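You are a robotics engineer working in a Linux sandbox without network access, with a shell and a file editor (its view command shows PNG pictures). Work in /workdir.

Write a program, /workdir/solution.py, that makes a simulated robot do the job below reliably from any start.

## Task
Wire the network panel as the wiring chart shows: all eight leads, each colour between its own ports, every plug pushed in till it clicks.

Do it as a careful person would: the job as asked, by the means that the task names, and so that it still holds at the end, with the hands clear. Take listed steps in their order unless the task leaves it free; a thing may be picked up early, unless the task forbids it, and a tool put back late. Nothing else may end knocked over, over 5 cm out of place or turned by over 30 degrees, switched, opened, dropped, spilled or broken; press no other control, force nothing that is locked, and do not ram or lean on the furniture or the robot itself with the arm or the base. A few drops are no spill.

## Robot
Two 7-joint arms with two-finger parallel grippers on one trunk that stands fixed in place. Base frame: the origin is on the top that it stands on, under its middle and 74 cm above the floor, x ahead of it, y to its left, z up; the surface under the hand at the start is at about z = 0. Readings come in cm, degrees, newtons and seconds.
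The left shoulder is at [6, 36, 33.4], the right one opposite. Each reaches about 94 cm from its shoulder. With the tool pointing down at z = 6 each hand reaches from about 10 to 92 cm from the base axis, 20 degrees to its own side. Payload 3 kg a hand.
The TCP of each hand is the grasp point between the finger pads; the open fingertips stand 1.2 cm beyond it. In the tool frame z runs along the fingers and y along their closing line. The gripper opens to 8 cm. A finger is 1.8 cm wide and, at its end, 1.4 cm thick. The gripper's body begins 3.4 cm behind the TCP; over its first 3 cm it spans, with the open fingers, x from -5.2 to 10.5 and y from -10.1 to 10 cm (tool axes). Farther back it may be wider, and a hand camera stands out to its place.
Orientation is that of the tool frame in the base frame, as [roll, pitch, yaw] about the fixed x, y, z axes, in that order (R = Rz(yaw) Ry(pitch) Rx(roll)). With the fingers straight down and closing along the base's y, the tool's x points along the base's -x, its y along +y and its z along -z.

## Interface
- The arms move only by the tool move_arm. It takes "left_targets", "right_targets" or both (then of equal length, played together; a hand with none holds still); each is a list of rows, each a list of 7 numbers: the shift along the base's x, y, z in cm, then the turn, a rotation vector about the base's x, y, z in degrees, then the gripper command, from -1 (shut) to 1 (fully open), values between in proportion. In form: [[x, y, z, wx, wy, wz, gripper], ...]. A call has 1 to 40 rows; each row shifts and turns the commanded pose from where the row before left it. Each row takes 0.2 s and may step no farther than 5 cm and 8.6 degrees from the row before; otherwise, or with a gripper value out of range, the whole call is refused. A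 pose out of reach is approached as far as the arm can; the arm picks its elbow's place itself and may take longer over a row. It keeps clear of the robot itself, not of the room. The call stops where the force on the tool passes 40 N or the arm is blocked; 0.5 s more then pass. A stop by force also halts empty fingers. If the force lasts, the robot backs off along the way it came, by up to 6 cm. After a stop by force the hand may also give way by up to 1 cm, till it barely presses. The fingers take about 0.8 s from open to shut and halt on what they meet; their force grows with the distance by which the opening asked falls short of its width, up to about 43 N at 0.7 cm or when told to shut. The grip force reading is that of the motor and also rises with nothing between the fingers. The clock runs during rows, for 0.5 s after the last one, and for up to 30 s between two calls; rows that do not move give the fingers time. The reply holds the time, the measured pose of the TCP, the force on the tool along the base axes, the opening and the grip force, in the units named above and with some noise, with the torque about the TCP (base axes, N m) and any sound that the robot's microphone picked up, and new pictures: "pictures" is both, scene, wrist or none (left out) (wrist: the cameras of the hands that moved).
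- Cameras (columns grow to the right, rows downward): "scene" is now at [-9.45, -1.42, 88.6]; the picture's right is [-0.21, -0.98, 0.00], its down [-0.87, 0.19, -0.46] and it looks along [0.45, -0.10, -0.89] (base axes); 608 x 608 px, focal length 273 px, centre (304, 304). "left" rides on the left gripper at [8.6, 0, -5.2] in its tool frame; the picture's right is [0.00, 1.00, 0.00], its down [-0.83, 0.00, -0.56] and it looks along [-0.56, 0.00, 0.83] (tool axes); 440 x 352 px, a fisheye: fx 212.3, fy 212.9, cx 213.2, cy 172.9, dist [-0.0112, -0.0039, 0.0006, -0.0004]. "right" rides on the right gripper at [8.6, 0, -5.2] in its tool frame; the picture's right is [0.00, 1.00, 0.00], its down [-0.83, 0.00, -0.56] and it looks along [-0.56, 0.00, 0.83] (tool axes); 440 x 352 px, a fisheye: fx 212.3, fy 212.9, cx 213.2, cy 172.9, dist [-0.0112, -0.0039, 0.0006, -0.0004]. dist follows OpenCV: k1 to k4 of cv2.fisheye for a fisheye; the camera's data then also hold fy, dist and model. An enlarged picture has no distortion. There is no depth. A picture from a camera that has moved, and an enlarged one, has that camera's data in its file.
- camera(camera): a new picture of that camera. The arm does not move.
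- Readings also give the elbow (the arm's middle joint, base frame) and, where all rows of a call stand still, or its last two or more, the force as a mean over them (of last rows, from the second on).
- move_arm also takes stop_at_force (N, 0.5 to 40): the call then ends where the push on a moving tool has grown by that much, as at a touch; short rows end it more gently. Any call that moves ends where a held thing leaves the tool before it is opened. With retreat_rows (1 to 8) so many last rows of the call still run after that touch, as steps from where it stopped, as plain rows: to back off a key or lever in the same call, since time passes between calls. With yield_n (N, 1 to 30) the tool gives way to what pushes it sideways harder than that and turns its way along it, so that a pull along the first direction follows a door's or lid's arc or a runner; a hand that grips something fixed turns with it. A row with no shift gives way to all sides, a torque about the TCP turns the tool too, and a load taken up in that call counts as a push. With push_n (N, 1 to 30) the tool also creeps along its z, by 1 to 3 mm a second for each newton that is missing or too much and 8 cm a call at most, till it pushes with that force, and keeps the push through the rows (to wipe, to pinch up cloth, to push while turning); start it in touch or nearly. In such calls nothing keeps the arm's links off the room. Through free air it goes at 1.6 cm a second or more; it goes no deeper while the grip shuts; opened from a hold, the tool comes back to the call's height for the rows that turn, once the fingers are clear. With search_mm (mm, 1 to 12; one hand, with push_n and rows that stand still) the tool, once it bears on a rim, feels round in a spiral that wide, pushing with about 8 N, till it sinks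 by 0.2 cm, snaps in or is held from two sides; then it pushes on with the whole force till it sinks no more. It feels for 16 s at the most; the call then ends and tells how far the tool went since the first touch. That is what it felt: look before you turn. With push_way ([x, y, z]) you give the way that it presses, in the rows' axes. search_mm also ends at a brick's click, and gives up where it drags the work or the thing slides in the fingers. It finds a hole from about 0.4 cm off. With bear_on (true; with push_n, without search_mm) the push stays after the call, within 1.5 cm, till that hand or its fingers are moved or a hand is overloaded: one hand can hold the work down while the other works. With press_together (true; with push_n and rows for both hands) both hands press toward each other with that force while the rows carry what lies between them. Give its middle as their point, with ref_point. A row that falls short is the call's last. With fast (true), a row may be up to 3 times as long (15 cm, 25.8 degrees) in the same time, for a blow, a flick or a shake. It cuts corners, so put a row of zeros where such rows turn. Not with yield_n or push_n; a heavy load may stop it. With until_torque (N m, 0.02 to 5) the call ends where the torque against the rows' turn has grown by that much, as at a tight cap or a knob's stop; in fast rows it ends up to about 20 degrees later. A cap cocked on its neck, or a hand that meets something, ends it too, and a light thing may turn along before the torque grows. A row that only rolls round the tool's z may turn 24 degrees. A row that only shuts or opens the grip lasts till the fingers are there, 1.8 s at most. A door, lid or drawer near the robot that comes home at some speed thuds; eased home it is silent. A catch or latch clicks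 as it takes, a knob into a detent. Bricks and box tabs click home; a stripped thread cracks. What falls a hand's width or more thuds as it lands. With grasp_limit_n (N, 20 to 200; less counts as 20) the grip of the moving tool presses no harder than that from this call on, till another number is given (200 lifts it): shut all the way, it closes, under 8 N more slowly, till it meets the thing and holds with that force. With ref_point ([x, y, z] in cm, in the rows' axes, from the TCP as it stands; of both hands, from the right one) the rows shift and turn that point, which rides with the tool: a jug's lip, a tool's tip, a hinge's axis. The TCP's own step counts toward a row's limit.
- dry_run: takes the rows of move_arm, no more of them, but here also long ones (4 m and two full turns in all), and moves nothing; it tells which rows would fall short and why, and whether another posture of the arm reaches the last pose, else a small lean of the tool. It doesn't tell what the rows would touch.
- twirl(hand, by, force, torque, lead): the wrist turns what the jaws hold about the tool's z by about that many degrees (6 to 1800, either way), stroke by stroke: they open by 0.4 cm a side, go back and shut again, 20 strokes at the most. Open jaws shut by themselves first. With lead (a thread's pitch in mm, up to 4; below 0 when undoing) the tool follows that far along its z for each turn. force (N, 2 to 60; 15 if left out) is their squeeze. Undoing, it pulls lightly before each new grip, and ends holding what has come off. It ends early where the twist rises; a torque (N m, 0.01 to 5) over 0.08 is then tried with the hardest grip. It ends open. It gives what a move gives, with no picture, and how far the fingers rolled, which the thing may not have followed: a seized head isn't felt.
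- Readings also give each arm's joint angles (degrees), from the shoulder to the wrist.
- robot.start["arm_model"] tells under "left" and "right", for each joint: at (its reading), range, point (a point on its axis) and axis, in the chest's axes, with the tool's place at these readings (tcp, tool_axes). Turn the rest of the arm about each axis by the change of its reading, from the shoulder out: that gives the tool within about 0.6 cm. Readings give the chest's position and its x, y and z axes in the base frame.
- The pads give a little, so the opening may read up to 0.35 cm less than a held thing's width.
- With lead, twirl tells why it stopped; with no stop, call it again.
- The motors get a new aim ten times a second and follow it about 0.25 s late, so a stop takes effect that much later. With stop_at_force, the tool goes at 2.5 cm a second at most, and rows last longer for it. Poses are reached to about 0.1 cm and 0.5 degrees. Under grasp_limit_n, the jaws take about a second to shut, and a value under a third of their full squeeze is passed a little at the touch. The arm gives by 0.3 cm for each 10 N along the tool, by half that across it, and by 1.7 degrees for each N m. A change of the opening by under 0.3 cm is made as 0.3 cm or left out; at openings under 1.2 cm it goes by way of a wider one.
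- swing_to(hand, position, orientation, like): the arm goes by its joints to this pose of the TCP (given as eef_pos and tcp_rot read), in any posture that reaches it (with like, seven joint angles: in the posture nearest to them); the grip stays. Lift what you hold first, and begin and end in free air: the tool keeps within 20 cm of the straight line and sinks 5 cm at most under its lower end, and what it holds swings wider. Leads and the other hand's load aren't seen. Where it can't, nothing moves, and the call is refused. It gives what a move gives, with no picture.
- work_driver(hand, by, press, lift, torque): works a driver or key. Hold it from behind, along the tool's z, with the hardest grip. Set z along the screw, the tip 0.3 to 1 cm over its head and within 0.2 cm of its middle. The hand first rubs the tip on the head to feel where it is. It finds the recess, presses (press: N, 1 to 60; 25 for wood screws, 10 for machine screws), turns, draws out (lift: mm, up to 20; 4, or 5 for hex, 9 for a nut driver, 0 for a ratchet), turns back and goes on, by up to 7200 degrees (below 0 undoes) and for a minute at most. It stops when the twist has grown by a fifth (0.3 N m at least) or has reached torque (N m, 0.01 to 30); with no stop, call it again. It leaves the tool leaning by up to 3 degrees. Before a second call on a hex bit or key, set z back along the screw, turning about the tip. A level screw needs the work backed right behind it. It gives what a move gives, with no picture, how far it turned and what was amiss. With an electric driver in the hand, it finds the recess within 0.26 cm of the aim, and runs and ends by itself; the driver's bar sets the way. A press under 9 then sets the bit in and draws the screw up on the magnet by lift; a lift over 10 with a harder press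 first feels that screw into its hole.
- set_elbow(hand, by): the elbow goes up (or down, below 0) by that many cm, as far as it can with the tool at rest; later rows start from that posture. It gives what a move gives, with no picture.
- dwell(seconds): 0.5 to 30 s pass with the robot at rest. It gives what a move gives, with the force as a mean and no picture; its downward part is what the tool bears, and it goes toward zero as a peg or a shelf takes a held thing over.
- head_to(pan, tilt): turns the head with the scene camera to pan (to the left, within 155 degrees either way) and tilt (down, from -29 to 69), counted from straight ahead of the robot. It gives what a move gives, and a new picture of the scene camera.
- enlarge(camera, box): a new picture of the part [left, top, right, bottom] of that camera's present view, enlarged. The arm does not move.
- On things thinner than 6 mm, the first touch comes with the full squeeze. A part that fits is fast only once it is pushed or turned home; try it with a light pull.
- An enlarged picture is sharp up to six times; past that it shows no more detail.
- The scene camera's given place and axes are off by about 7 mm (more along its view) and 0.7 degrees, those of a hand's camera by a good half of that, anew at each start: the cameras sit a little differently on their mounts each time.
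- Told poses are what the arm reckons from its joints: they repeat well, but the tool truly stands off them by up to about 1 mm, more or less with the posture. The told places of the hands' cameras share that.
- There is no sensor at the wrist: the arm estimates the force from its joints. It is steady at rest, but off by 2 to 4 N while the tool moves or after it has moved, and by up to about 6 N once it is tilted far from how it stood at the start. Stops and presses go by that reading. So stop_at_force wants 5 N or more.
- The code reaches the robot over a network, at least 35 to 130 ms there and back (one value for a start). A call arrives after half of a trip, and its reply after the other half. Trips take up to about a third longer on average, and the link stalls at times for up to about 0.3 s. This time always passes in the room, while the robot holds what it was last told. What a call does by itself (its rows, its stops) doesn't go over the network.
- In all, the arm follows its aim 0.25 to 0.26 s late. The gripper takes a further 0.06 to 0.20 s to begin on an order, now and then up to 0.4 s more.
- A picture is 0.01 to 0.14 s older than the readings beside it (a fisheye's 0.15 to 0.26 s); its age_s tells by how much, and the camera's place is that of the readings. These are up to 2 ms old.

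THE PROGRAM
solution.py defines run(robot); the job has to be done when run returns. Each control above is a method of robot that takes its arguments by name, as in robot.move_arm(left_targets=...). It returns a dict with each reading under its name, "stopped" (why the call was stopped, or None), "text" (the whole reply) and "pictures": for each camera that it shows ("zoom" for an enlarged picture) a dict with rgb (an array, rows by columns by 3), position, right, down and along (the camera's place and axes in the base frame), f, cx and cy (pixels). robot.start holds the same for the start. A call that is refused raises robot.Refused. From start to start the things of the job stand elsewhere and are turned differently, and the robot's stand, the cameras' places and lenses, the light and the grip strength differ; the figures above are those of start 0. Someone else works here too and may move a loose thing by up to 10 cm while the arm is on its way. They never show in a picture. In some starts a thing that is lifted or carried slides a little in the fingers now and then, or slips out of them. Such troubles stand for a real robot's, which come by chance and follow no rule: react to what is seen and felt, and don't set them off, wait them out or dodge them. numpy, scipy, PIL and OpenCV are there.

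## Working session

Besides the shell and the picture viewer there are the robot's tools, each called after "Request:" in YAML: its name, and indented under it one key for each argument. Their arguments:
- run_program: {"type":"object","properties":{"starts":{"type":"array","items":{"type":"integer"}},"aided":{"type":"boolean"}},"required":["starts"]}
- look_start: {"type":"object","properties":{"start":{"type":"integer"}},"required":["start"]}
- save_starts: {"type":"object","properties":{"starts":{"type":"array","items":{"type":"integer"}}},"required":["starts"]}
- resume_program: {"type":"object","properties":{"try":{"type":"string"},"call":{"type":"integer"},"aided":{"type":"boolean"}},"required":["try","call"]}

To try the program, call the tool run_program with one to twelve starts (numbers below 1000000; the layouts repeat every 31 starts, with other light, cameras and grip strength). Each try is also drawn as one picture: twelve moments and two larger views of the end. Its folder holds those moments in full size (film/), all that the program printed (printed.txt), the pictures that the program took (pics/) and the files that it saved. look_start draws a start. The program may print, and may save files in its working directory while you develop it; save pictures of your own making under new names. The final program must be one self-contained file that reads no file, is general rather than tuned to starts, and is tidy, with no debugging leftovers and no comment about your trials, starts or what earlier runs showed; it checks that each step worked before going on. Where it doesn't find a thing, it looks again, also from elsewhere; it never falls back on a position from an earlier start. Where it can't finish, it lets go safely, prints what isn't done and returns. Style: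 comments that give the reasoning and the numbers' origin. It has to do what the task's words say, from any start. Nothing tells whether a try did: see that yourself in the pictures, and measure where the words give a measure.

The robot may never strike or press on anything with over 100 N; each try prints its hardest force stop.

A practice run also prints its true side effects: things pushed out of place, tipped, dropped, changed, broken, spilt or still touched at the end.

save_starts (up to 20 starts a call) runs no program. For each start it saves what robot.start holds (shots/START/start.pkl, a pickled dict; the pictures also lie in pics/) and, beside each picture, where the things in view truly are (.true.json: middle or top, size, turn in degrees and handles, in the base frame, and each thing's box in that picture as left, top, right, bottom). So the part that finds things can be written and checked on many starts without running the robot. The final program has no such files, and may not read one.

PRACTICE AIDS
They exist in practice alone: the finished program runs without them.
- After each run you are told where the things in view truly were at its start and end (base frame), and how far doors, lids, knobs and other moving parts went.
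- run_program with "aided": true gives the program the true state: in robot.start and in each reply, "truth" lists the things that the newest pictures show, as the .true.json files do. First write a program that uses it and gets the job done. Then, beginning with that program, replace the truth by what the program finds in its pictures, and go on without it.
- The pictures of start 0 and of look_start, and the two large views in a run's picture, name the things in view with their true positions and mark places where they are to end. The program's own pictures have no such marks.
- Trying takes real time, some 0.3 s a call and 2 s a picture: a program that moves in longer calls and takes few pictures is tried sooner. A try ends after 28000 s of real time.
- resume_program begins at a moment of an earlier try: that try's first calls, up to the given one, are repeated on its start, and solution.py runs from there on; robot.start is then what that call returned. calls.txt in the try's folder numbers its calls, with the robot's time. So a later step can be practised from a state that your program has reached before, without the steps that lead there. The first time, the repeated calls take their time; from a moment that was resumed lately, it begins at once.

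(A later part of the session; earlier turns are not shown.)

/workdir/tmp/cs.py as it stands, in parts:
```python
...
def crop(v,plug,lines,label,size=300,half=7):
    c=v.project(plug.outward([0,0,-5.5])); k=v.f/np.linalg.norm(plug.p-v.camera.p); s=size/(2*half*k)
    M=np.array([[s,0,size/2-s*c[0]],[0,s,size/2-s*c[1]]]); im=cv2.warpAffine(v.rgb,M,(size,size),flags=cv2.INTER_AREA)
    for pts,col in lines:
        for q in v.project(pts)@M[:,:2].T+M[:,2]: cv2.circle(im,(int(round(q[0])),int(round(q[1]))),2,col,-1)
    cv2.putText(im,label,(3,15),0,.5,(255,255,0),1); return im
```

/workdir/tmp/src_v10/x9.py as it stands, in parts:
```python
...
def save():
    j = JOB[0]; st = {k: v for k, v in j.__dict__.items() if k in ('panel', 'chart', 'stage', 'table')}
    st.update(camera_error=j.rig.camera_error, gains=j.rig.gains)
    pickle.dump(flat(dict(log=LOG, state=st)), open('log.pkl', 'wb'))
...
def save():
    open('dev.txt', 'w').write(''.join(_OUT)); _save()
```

Request:
run_program:
  starts: [338,334,324,313,316,331,333,320,328,311]

```text
start 338: the program ran to its end; ended at 1111 s after 634 calls; force stops 0; side effects: none; picture: runs/060_start338/film.png
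truly, at the start (base frame, cm): yellow network lead middle [33.9, 23.4, 0.4]; yellow network plug middle [21.6, 22.5, 0.7], turned -82.0 degrees; yellow network plug middle [46.0, 22.2, 0.7], turned -101.0 degrees; white usb lead middle [41.6, 25.8, 0.4]; white usb plug middle [30.0, 26.5, 0.6], turned -94.0 degrees; white usb plug middle [53.3, 25.1, 0.5], turned -94.0 degrees; black power lead middle [38.5, 30.9, 0.2]; black power plug middle [26.2, 30.7, 0.6], turned -89.0 degrees; black power plug middle [50.7, 31.1, 0.6], turned -89.0 degrees; black power lead middle [45.7, 36.8, 0.2]; black power plug middle [34.0, 33.2, 0.6], turned -73.0 degrees; black power plug middle [57.4, 40.2, 0.6], turned -73.0 degrees; blue network lead middle [26.8, -24.0, 0.3]; blue network plug middle [14.5, -22.7, 0.7], turned -96.0 degrees; blue network plug middle [39.1, -25.3, 0.7], turned -96.0 degrees; green network lead middle [43.5, -31.3, 0.2]
truly, at the end (base frame, cm): yellow network lead middle [32.9, 7.7, 7.4]; yellow network plug middle [39.7, 14.8, 4.5], turned 90.0 degrees; yellow network plug middle [28.5, 1.6, 4.6], turned -90.0 degrees; white usb lead middle [25.5, 9.3, 10.1]; white usb plug middle [28.5, 12.9, 4.7], turned 90.0 degrees; white usb plug middle [28.5, 4.9, 4.7], turned -91.0 degrees; black power lead middle [32.3, -8.5, 9.3]; black power plug middle [28.6, -14.8, 4.7], turned 122.0 degrees; black power plug middle [39.7, -3.6, 4.7], turned -125.0 degrees; black power lead middle [32.7, 0.6, 9.3]; black power plug middle [28.6, -1.9, 4.7], turned 124.0 degrees; black power plug middle [39.7, -0.1, 4.7], turned -125.0 degrees; blue network lead middle [32.6, -12.0, 8.9]; blue network plug middle [28.6, -5.3, 4.5], turned 91.0 degrees; blue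 network plug middle [39.8, -18.3, 4.5], turned -91.0 degrees; green network lead middle [25.7, -14.1, 9.2]
green lead: the plug sits badly in the fingers
green lead: the plug sits badly in the fingers
all eight leads are plugged in

start 334: the program ran to its end; ended at 926 s after 571 calls; force stops 0; side effects: none; picture: runs/060_start334/film.png
truly, at the start (base frame, cm): yellow network lead middle [42.8, 3.5, 0.2]; yellow network plug middle [30.3, 2.6, 0.7], turned -86.0 degrees; yellow network plug middle [55.1, 4.4, 0.7], turned -86.0 degrees; white usb lead middle [46.3, 7.3, 0.2]; white usb plug middle [34.3, 6.2, 0.5], turned -81.0 degrees; white usb plug middle [58.4, 9.8, 0.5], turned -81.0 degrees; black power lead middle [35.2, 10.5, 0.2]; black power plug middle [23.0, 10.2, 0.6], turned -89.0 degrees; black power plug middle [47.4, 10.8, 0.6], turned -89.0 degrees; black power lead middle [25.6, 19.1, 0.2]; black power plug middle [13.5, 21.1, 0.6], turned -100.0 degrees; black power plug middle [37.6, 16.9, 0.6], turned -100.0 degrees; blue network lead middle [35.4, -48.6, 0.2]; blue network plug middle [23.0, -48.5, 0.7], turned -90.0 degrees; blue network plug middle [47.7, -48.7, 0.7], turned -90.0 degrees; green network lead middle [40.9, -53.4, 0.2]
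truly, at the end (base frame, cm): yellow network lead middle [36.2, -13.8, 9.0]; yellow network plug middle [31.4, -20.2, 4.5], turned 84.0 degrees; yellow network plug middle [43.8, -8.2, 4.5], turned -95.0 degrees; white usb lead middle [29.8, -15.5, 9.3]; white usb plug middle [31.8, -16.7, 4.8], turned 85.0 degrees; white usb plug middle [32.6, -8.8, 4.8], turned -95.0 degrees; black power lead middle [34.8, -31.3, 8.4]; black power plug middle [29.9, -36.4, 4.7], turned 119.0 degrees; black power plug middle [42.1, -26.3, 4.7], turned -74.0 degrees; black power lead middle [35.2, -20.8, 8.1]; black power plug middle [31.1, -23.6, 4.8], turned 119.0 degrees; black power plug middle [42.4, -22.8, 4.7], turned -131.0 degrees; blue network lead middle [34.3, -34.0, 8.8]; blue network plug middle [30.8, -27.0, 4.5], turned 85.0 degrees; blue network plug middle [40.7, -41.0, 4.5], turned -96.0 degrees; green network lead middle [28.1, -35.5, 10.6]
all eight leads are plugged in

start 324: the program ran to its end; ended at 1043 s after 639 calls; force stops 0; side effects: none; picture: runs/060_start324/film.png
truly, at the start (base frame, cm): yellow network lead middle [30.3, 7.9, 0.2]; yellow network plug middle [18.0, 9.6, 0.7], turned -96.0 degrees; yellow network plug middle [42.7, 7.0, 0.7], turned -96.0 degrees; white usb lead middle [43.0, 10.4, 0.2]; white usb plug middle [30.8, 10.3, 0.5], turned -90.0 degrees; white usb plug middle [55.1, 10.5, 0.5], turned -90.0 degrees; black power lead middle [42.8, 15.1, 0.2]; black power plug middle [30.6, 15.2, 0.6], turned -90.0 degrees; black power plug middle [55.0, 15.0, 0.6], turned -90.0 degrees; black power lead middle [25.7, 19.7, 0.2]; black power plug middle [13.7, 17.2, 0.6], turned -78.0 degrees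; black power plug middle [37.6, 22.2, 0.6], turned -78.0 degrees; blue network lead middle [36.8, -40.8, 0.2]; blue network plug middle [24.4, -40.4, 0.7], turned -92.0 degrees; blue network plug middle [49.2, -41.2, 0.7], turned -92.0 degrees; green network lead middle [34.3, -47.9, 0.2]
truly, at the end (base frame, cm): yellow network lead middle [28.9, -7.0, 8.8]; yellow network plug middle [24.3, -13.4, 4.5], turned 86.0 degrees; yellow network plug middle [36.3, -1.0, 4.5], turned -92.0 degrees; white usb lead middle [22.4, -5.1, 10.7]; white usb plug middle [25.0, -1.9, 4.8], turned 87.0 degrees; white usb plug middle [24.5, -10.0, 4.7], turned -95.0 degrees; black power lead middle [27.5, -26.2, 6.9]; black power plug middle [23.2, -29.7, 4.7], turned 53.0 degrees; black power plug middle [35.0, -19.2, 4.9], turned -58.0 degrees; black power lead middle [28.4, -14.3, 9.2]; black power plug middle [24.1, -16.8, 4.7], turned 120.0 degrees; black power plug middle [35.3, -15.7, 4.7], turned -133.0 degrees; blue network lead middle [28.0, -26.8, 8.1]; blue network plug middle [34.2, -34.0, 4.5], turned 86.0 degrees; blue network plug middle [23.8, -20.2, 4.5], turned -92.0 degrees; green network lead middle [21.3, -29.3, 7.2]
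black lead: the fingers closed to 0.0 cm
black lead: the plug sits badly in the fingers
all eight leads are plugged in

start 313: the program ran to its end; ended at 953 s after 588 calls; force stops 0; side effects: none; picture: runs/060_start313/film.png
truly, at the start (base frame, cm): yellow network lead middle [35.7, 11.7, 0.3]; yellow network plug middle [23.3, 11.7, 0.7], turned -91.0 degrees; yellow network plug middle [48.1, 11.6, 0.7], turned -90.0 degrees; white usb lead middle [25.3, 12.5, 0.2]; white usb plug middle [13.6, 8.9, 0.5], turned -73.0 degrees; white usb plug middle [36.9, 16.0, 0.5], turned -73.0 degrees; black power lead middle [46.2, 22.0, 0.2]; black power plug middle [33.9, 21.1, 0.6], turned -86.0 degrees; black power plug middle [58.3, 22.8, 0.6], turned -86.0 degrees; black power lead middle [33.5, 24.8, 0.2]; black power plug middle [21.6, 21.8, 0.6], turned -76.0 degrees; black power plug middle [45.3, 27.7, 0.6], turned -76.0 degrees; blue network lead middle [36.5, -37.1, 0.5]; blue network plug middle [24.5, -37.3, 0.7], turned -84.0 degrees; blue network plug middle [48.6, -37.9, 0.7], turned -95.0 degrees; green network lead middle [40.3, -40.8, 0.5]
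truly, at the end (base frame, cm): yellow network lead middle [36.4, -2.9, 7.4]; yellow network plug middle [32.6, -9.5, 4.6], turned 93.0 degrees; yellow network plug middle [42.9, 4.2, 4.5], turned -86.0 degrees; white usb lead middle [30.0, -1.5, 10.8]; white usb plug middle [32.4, -6.2, 4.7], turned 94.0 degrees; white usb plug middle [31.8, 1.9, 4.8], turned -86.0 degrees; black power lead middle [37.0, -11.2, 8.6]; black power plug middle [32.8, -13.0, 4.7], turned 127.0 degrees; black power plug middle [43.9, -10.4, 4.7], turned -67.0 degrees; black power lead middle [37.5, -20.1, 7.4]; black power plug middle [33.6, -25.8, 4.7], turned 111.0 degrees; black power plug middle [44.1, -14.0, 4.7], turned -69.0 degrees; blue network lead middle [37.7, -23.1, 7.3]; blue network plug middle [33.0, -16.4, 4.5], turned -86.0 degrees; blue network plug middle [45.1, -28.8, 4.6], turned -86.0 degrees; green network lead middle [31.4, -25.4, 10.7]
blue lead: the plug could only be gripped askew
all eight leads are plugged in

start 316: the program ran to its end; ended at 941 s after 538 calls; force stops 0; side effects: none; picture: runs/060_start316/film.png
truly, at the start (base frame, cm): yellow network lead middle [33.0, 19.5, 0.3]; yellow network plug middle [20.6, 17.9, 0.7], turned -83.0 degrees; yellow network plug middle [45.2, 21.1, 0.7], turned -83.0 degrees; white usb lead middle [38.5, 26.6, 0.3]; white usb plug middle [26.3, 28.1, 0.6], turned -96.0 degrees; white usb plug middle [50.7, 25.2, 0.5], turned -97.0 degrees; black power lead middle [32.5, 30.7, 0.2]; black power plug middle [20.4, 29.7, 0.6], turned -83.0 degrees; black power plug middle [44.7, 31.4, 0.6], turned -86.0 degrees; black power lead middle [40.4, 35.2, 0.2]; black power plug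 middle [28.6, 38.3, 0.6], turned -105.0 degrees; black power plug middle [52.2, 32.1, 0.6], turned -105.0 degrees; blue network lead middle [29.2, -29.2, 0.2]; blue network plug middle [16.8, -30.3, 0.7], turned -85.0 degrees; blue network plug middle [41.5, -28.1, 0.7], turned -85.0 degrees; green network lead middle [42.1, -33.6, 0.2]
truly, at the end (base frame, cm): yellow network lead middle [38.7, 7.5, 7.3]; yellow network plug middle [34.3, 1.3, 4.5], turned 87.0 degrees; yellow network plug middle [46.2, 13.8, 4.5], turned -93.0 degrees; white usb lead middle [32.7, 9.6, 10.7]; white usb plug middle [34.6, 4.7, 4.7], turned 86.0 degrees; white usb plug middle [34.9, 12.8, 4.7], turned -93.0 degrees; black power lead middle [37.6, -8.9, 9.4]; black power plug middle [33.5, -14.9, 4.7], turned 124.0 degrees; black power plug middle [45.2, -4.5, 4.7], turned -131.0 degrees; black power lead middle [38.4, 0.0, 9.2]; black power plug middle [34.2, -2.1, 4.7], turned 121.0 degrees; black power plug middle [45.4, -0.9, 4.7], turned -127.0 degrees; blue network lead middle [37.7, -12.5, 8.9]; blue network plug middle [34.0, -5.5, 4.5], turned 88.0 degrees; blue network plug middle [44.4, -19.1, 4.5], turned -93.0 degrees; green network lead middle [31.3, -14.0, 10.6]
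all eight leads are plugged in

start 331: the program ran to its end; ended at 943 s after 554 calls; force stops 0; side effects: none; picture: runs/060_start331/film.png
truly, at the start (base frame, cm): yellow network lead middle [39.1, 21.5, 0.2]; yellow network plug middle [26.6, 21.6, 0.7], turned -90.0 degrees; yellow network plug middle [51.4, 21.4, 0.7], turned -90.0 degrees; white usb lead middle [35.8, 25.0, 0.2]; white usb plug middle [23.6, 24.9, 0.5], turned -90.0 degrees; white usb plug middle [48.0, 25.0, 0.5], turned -90.0 degrees; black power lead middle [38.8, 35.2, 0.2]; black power plug middle [26.7, 38.7, 0.6], turned -103.0 degrees; black power plug middle [50.8, 31.9, 0.6], turned -101.0 degrees; black power lead middle [39.1, 35.0, 0.4]; black power plug middle [51.1, 36.4, 0.6], turned -84.0 degrees; blue network lead middle [36.3, -26.5, 0.2]; blue network plug middle [23.9, -27.5, 0.7], turned -85.0 degrees; blue network plug middle [48.6, -25.4, 0.7], turned -85.0 degrees; green network lead middle [41.6, -31.7, 0.2]; green network plug middle [29.3, -30.9, 0.7], turned -94.0 degrees
truly, at the end (base frame, cm): yellow network lead middle [35.9, 8.1, 9.0]; yellow network plug middle [31.5, 1.6, 4.5], turned 87.0 degrees; yellow network plug middle [43.3, 14.1, 4.5], turned -92.0 degrees; white usb lead middle [29.8, 9.9, 10.7]; white usb plug middle [31.6, 5.0, 4.7], turned 86.0 degrees; white usb plug middle [32.0, 13.0, 4.7], turned -93.0 degrees; black power lead middle [34.7, -8.6, 9.5]; black power plug middle [30.7, -14.7, 4.7], turned 94.0 degrees; black power plug middle [42.3, -4.2, 4.7], turned -150.0 degrees; black power lead middle [35.7, 0.7, 9.1]; black power plug middle [31.3, -1.8, 4.8], turned 122.0 degrees; black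 power plug middle [42.6, -0.6, 4.7], turned -127.0 degrees; blue network lead middle [34.9, -12.2, 8.9]; blue network plug middle [31.1, -5.2, 4.5], turned 88.0 degrees; blue network plug middle [41.7, -18.9, 4.6], turned -93.0 degrees; green network lead middle [28.6, -13.9, 10.7]
black lead: the plug sits badly in the fingers
all eight leads are plugged in

start 333: the program ran to its end; ended at 906 s after 538 calls; force stops 0; side effects: none; picture: runs/060_start333/film.png
truly, at the start (base frame, cm): yellow network lead middle [27.1, 20.7, 0.2]; yellow network plug middle [14.7, 21.3, 0.7], turned -93.0 degrees; yellow network plug middle [39.5, 20.1, 0.7], turned -93.0 degrees; white usb lead middle [42.0, 26.4, 0.2]; white usb plug middle [29.9, 27.7, 0.5], turned -96.0 degrees; white usb plug middle [54.1, 25.1, 0.5], turned -96.0 degrees; black power lead middle [30.1, 32.3, 0.7]; black power plug middle [18.4, 35.3, 0.6], turned -102.0 degrees; black power plug middle [42.3, 30.2, 0.6], turned -102.0 degrees; black power lead middle [38.3, 33.6, 0.2]; black power plug middle [26.0, 34.1, 0.6], turned -92.0 degrees; black power plug middle [50.4, 33.1, 0.6], turned -92.0 degrees; blue network lead middle [44.3, -28.4, 0.2]; blue network plug middle [31.9, -28.7, 0.7], turned -89.0 degrees; blue network plug middle [56.7, -28.2, 0.7], turned -89.0 degrees; green network lead middle [28.5, -31.4, 0.2]
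truly, at the end (base frame, cm): yellow network lead middle [29.4, 6.1, 9.0]; yellow network plug middle [25.1, -0.4, 4.5], turned 87.0 degrees; yellow network plug middle [36.9, 12.1, 4.5], turned -93.0 degrees; white usb lead middle [22.9, 7.6, 10.4]; white usb plug middle [25.7, 11.0, 4.7], turned 87.0 degrees; white usb plug middle [25.3, 2.9, 4.8], turned -94.0 degrees; black power lead middle [29.4, -1.1, 9.8]; black power plug middle [24.9, -3.8, 4.7], turned 140.0 degrees; black power plug middle [36.2, -2.6, 4.7], turned -151.0 degrees; black power lead middle [28.4, -10.7, 9.4]; black power plug middle [24.3, -16.7, 4.8], turned 122.0 degrees; black power plug middle [36.0, -6.2, 4.7], turned -129.0 degrees; blue network lead middle [28.6, -14.2, 8.9]; blue network plug middle [35.3, -20.8, 4.5], turned 87.0 degrees; blue network plug middle [24.8, -7.2, 4.5], turned -92.0 degrees; green network lead middle [22.1, -15.9, 10.6]
all eight leads are plugged in

start 320: the program ran to its end; ended at 939 s after 555 calls; force stops 0; side effects: none; picture: runs/060_start320/film.png
truly, at the start (base frame, cm): yellow network lead middle [37.9, 11.3, 0.2]; yellow network plug middle [25.5, 12.4, 0.7], turned -95.0 degrees; yellow network plug middle [50.1, 10.1, 0.7], turned -95.0 degrees; white usb lead middle [36.0, 16.5, 0.2]; white usb plug middle [23.8, 16.4, 0.5], turned -89.0 degrees; white usb plug middle [48.2, 16.9, 0.5], turned -88.0 degrees; black power lead middle [42.4, 20.8, 0.2]; black power plug middle [30.1, 20.6, 0.6], turned -89.0 degrees; black power plug middle [54.6, 20.6, 0.6], turned -90.0 degrees; black power lead middle [33.1, 28.0, 0.2]; black power plug middle [20.9, 27.0, 0.6], turned -85.0 degrees; black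 power plug middle [45.2, 29.0, 0.6], turned -85.0 degrees; blue network lead middle [40.1, -37.0, 0.2]; blue network plug middle [27.7, -37.6, 0.7], turned -87.0 degrees; blue network plug middle [52.5, -36.4, 0.7], turned -87.0 degrees; green network lead middle [39.1, -43.0, 0.3]
truly, at the end (base frame, cm): yellow network lead middle [34.3, -4.0, 9.0]; yellow network plug middle [30.1, -10.8, 4.5], turned 89.0 degrees; yellow network plug middle [41.4, 2.2, 4.5], turned -90.0 degrees; white usb lead middle [28.0, -2.5, 10.8]; white usb plug middle [30.1, -7.4, 4.7], turned 89.0 degrees; white usb plug middle [30.1, 0.6, 4.7], turned -90.0 degrees; black power lead middle [34.4, -11.6, 9.3]; black power plug middle [30.1, -14.2, 4.7], turned 109.0 degrees; black power plug middle [41.3, -12.4, 4.7], turned -127.0 degrees; black power lead middle [34.0, -20.9, 9.4]; black power plug middle [30.1, -27.1, 4.7], turned 105.0 degrees; black power plug middle [41.3, -16.0, 4.7], turned -125.0 degrees; blue network lead middle [34.2, -24.4, 8.9]; blue network plug middle [30.1, -17.6, 4.5], turned 91.0 degrees; blue network plug middle [41.3, -30.7, 4.5], turned -90.0 degrees; green network lead middle [28.0, -26.4, 10.7]
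all eight leads are plugged in

start 328: the program ran to its end; ended at 997 s after 576 calls; force stops 0; side effects: none; picture: runs/060_start328/film.png
truly, at the start (base frame, cm): yellow network lead middle [36.5, 22.4, 0.2]; yellow network plug middle [24.1, 21.9, 0.7], turned -87.0 degrees; yellow network plug middle [48.8, 22.9, 0.7], turned -87.0 degrees; white usb lead middle [36.4, 27.3, 0.2]; white usb plug middle [24.2, 26.7, 0.5], turned -87.0 degrees; white usb plug middle [48.5, 27.8, 0.5], turned -87.0 degrees; black power lead middle [30.1, 35.4, 0.2]; black power plug middle [41.8, 32.0, 0.6], turned -106.0 degrees; black power lead middle [45.0, 38.8, 0.2]; black power plug middle [32.8, 38.2, 0.6], turned -87.0 degrees; black power plug middle [57.2, 39.3, 0.6], turned -87.0 degrees; blue network lead middle [44.2, -25.7, 0.2]; blue network plug middle [31.8, -24.9, 0.7], turned -94.0 degrees; blue network plug middle [56.5, -26.6, 0.7], turned -94.0 degrees; green network lead middle [34.7, -31.0, 0.2]; green network plug middle [22.5, -29.3, 0.7], turned -98.0 degrees
truly, at the end (base frame, cm): yellow network lead middle [30.0, 8.3, 9.0]; yellow network plug middle [26.0, 1.6, 4.6], turned 91.0 degrees; yellow network plug middle [37.0, 14.8, 4.5], turned -89.0 degrees; white usb lead middle [24.0, 9.6, 10.8]; white usb plug middle [26.0, 4.8, 4.8], turned 90.0 degrees; white usb plug middle [25.8, 13.0, 4.7], turned -89.0 degrees; black power lead middle [29.7, -8.4, 9.3]; black power plug middle [26.2, -14.8, 4.8], turned 92.0 degrees; black power plug middle [37.2, -3.5, 4.7], turned -130.0 degrees; black power lead middle [30.3, 0.5, 9.4]; black power plug middle [26.1, -1.9, 4.7], turned 99.0 degrees; black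 power plug middle [37.2, 0.1, 4.7], turned -124.0 degrees; blue network lead middle [30.4, -12.1, 8.9]; blue network plug middle [26.1, -5.3, 4.6], turned 91.0 degrees; blue network plug middle [37.5, -18.3, 4.6], turned -89.0 degrees; green network lead middle [24.1, -14.1, 10.7]
black lead: the plug sits badly in the fingers
black lead: the plug sits badly in the fingers
all eight leads are plugged in

start 311: the program ran to its end; ended at 939 s after 547 calls; force stops 0; side effects: none; picture: runs/060_start311/film.png
truly, at the start (base frame, cm): yellow network lead middle [39.3, 12.1, 0.2]; yellow network plug middle [26.9, 12.7, 0.7], turned -93.0 degrees; yellow network plug middle [51.6, 11.6, 0.7], turned -93.0 degrees; white usb lead middle [41.7, 18.5, 0.3]; white usb plug middle [29.4, 18.8, 0.6], turned -92.0 degrees; white usb plug middle [53.8, 18.1, 0.5], turned -92.0 degrees; black power lead middle [32.0, 18.6, 0.2]; black power plug middle [19.8, 17.9, 0.6], turned -87.0 degrees; black power plug middle [44.2, 19.1, 0.6], turned -87.0 degrees; black power lead middle [34.4, 29.1, 0.2]; black power plug middle [22.8, 25.1, 0.6], turned -71.0 degrees; black power plug middle [45.9, 33.0, 0.6], turned -71.0 degrees; blue network lead middle [31.6, -39.6, 0.2]; blue network plug middle [44.0, -38.9, 0.7], turned -87.0 degrees; green network lead middle [40.4, -47.1, 0.5]; green network plug middle [27.5, -44.3, 0.7], turned -93.0 degrees
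truly, at the end (base frame, cm): yellow network lead middle [35.2, -3.1, 9.2]; yellow network plug middle [32.2, -10.5, 4.5], turned 101.0 degrees; yellow network plug middle [40.8, 4.4, 4.6], turned -79.0 degrees; white usb lead middle [29.1, -2.9, 11.0]; white usb plug middle [31.6, -7.3, 4.7], turned 100.0 degrees; white usb plug middle [30.1, 0.6, 4.7], turned -79.0 degrees; black power lead middle [37.5, -11.0, 10.2]; black power plug middle [43.6, -10.0, 4.7], turned 111.0 degrees; black power plug middle [32.8, -13.9, 4.7], turned -102.0 degrees; black power lead middle [37.8, -19.8, 9.4]; black power plug middle [35.3, -26.6, 4.7], turned 135.0 degrees; black power plug middle [44.1, -13.6, 4.7], turned -115.0 degrees; blue network lead middle [38.6, -23.0, 7.4]; blue network plug middle [33.5, -17.3, 4.5], turned 101.0 degrees; blue network plug middle [46.9, -28.1, 4.5], turned -79.0 degrees; green network lead middle [31.5, -26.5, 10.1]
all eight leads are plugged in
```

```bash
cd /workdir && python - <<'E'
import glob
from PIL import Image,ImageDraw
def zooms(r): return sorted(glob.glob(r+'/pics/*_zoom.png'),key=lambda f:int(f.split('/')[-1].split('_')[0]))
runs=sorted(glob.glob('runs/060_*')); S=Image.new('RGB',(4*490,3*380))
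for k,r in enumerate(runs):
    im=Image.open(zooms(r)[-2]).convert('RGB'); w,h=im.size; im=im.crop((int(w*.06),int(h*.14),int(w*.96),int(h*.84))).resize((490,380),Image.LANCZOS)
    ImageDraw.Draw(im).text((3,3),r[-3:],fill=(255,0,0)); S.paste(im,(k%4*490,k//4*380))
S.save('tmp/a.png')
runs=sorted(glob.glob('runs/056_*')); S=Image.new('RGB',(4*480,3*330))
for k,r in enumerate(runs):
    im=Image.open(zooms(r)[-1]).convert('RGB'); w,h=im.size; im=im.crop((int(w*.1),0,int(w*.9),int(h*.55))).resize((480,330),Image.LANCZOS)
    ImageDraw.Draw(im).text((3,3),r[-2:],fill=(255,0,0)); S.paste(im,(k%4*480,k//4*330))
S.save('tmp/b.png')
E
grep -h "pop" runs/05[04]*/dev.txt runs/05[04]*/printed.txt runs/04[03]*/printed.txt 2>/dev/null | cut -c1-120 | head -20
```

```text
[304s c182] heard: pop
[778s c459] heard: pop
[215s c148] heard: pop, thud
[245s c163] heard: pop
[759s c473] heard: pop
```

View /workdir/tmp/a.png

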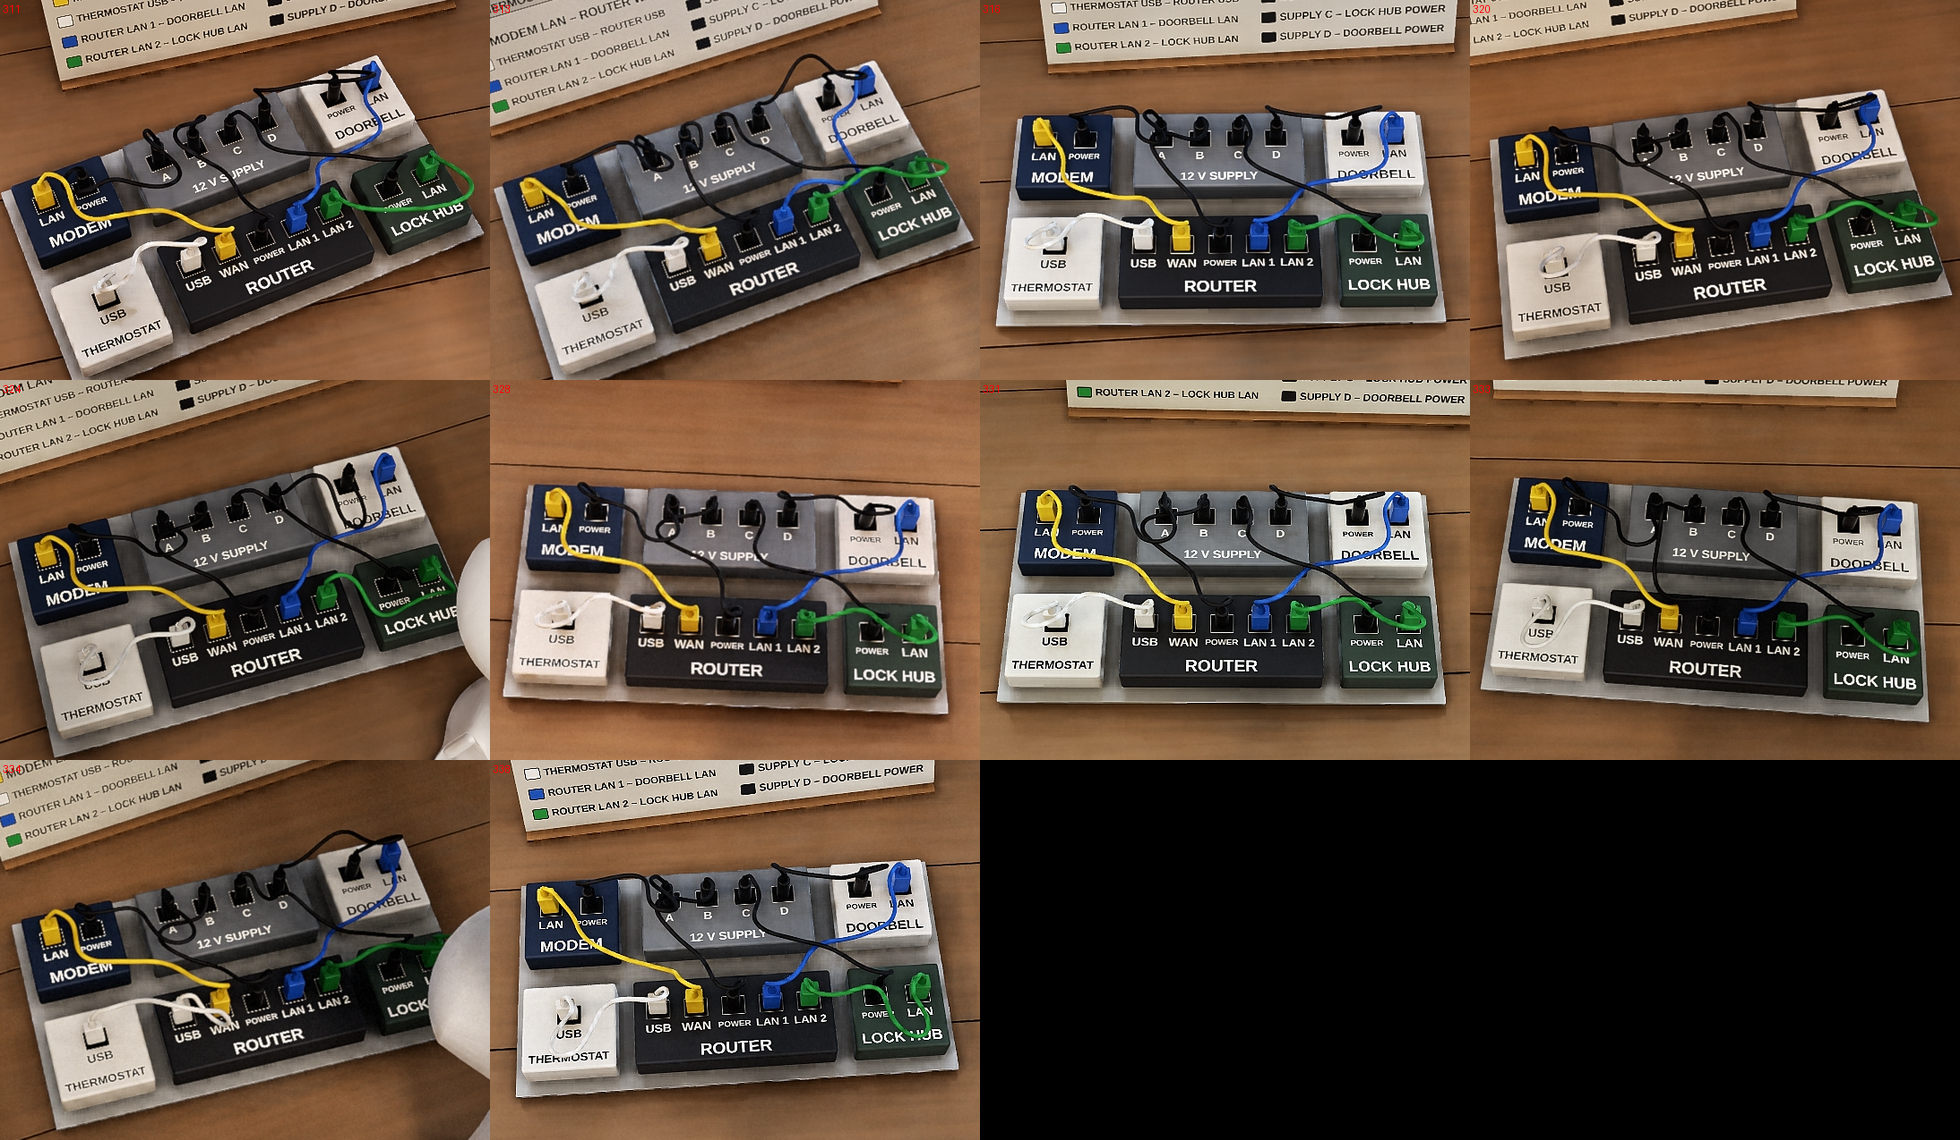

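View /workdir/tmp/b.png

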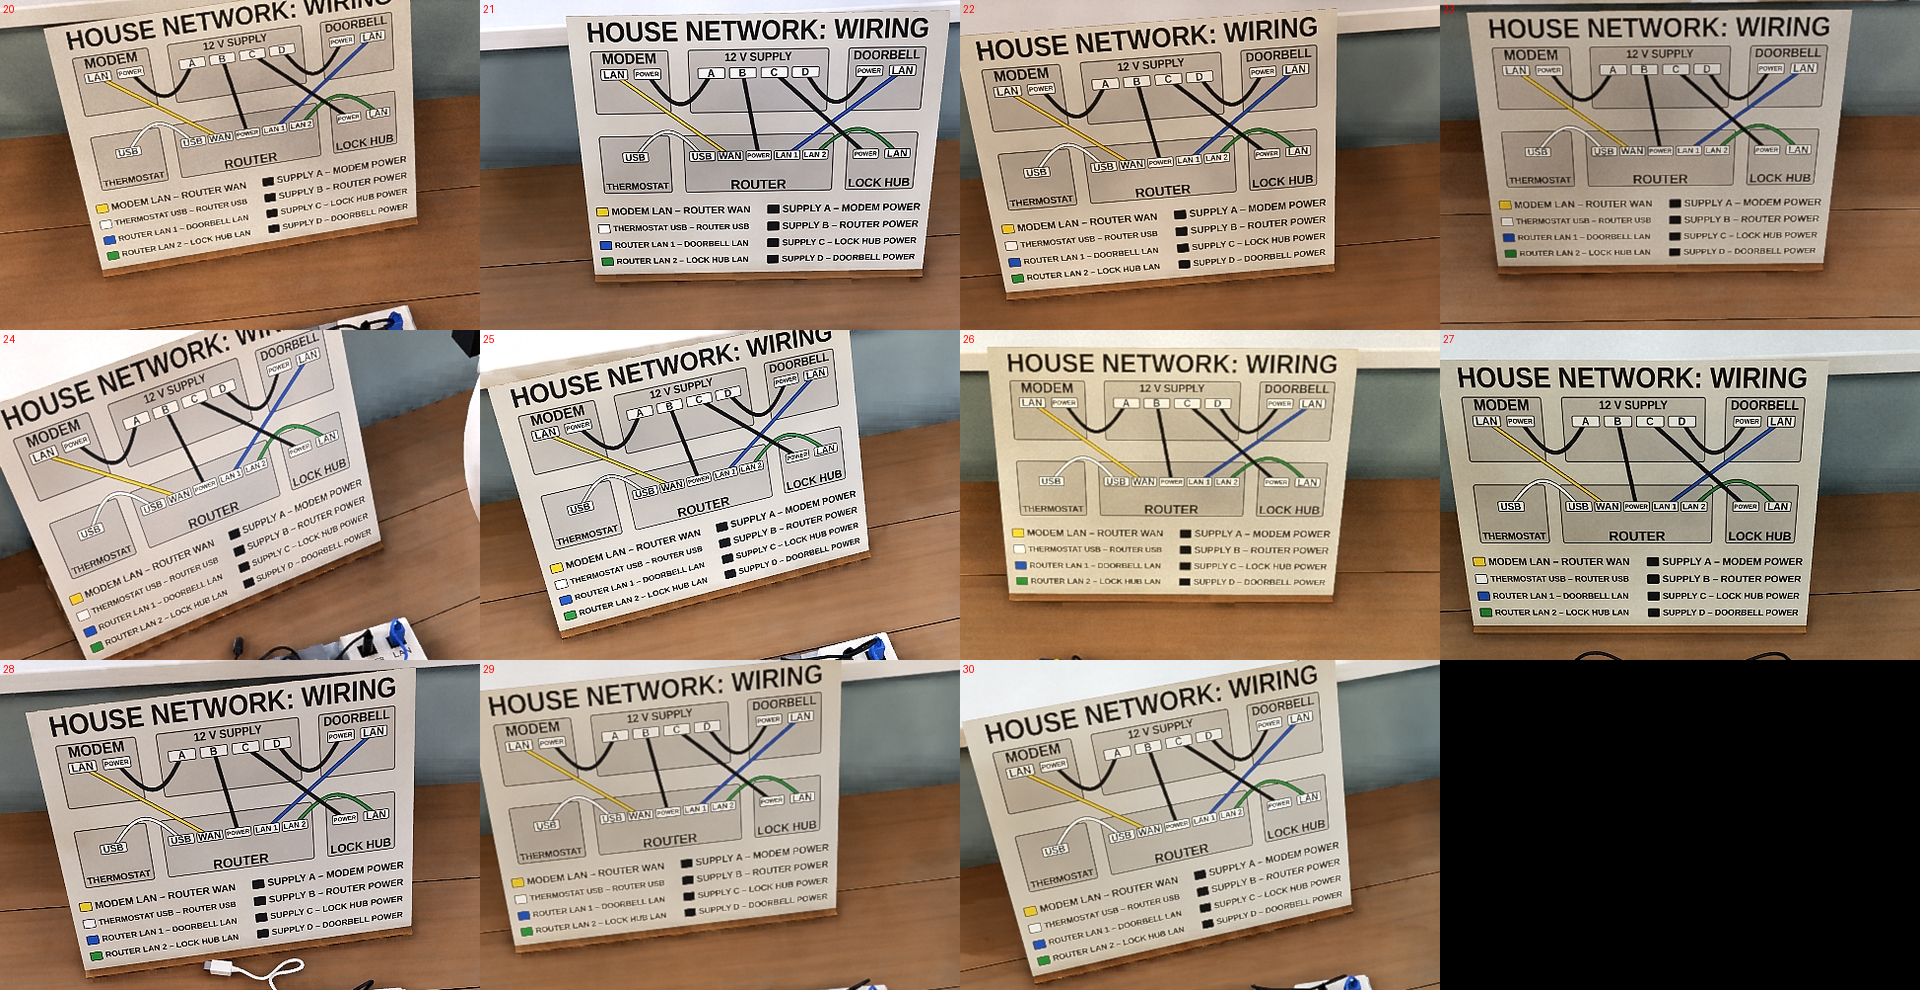

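```bash
cd /workdir; cmp solution.py tmp/final_v10.py && echo same; wc -l solution.py; ls; ls -d */060* 2>/dev/null
```

```text
same
1662 solution.py
mk
pics
runs
shots
solution.py
src
start0
tmp
runs/060_start311
runs/060_start313
runs/060_start316
runs/060_start320
runs/060_start324
runs/060_start328
runs/060_start331
runs/060_start333
runs/060_start334
runs/060_start338
```

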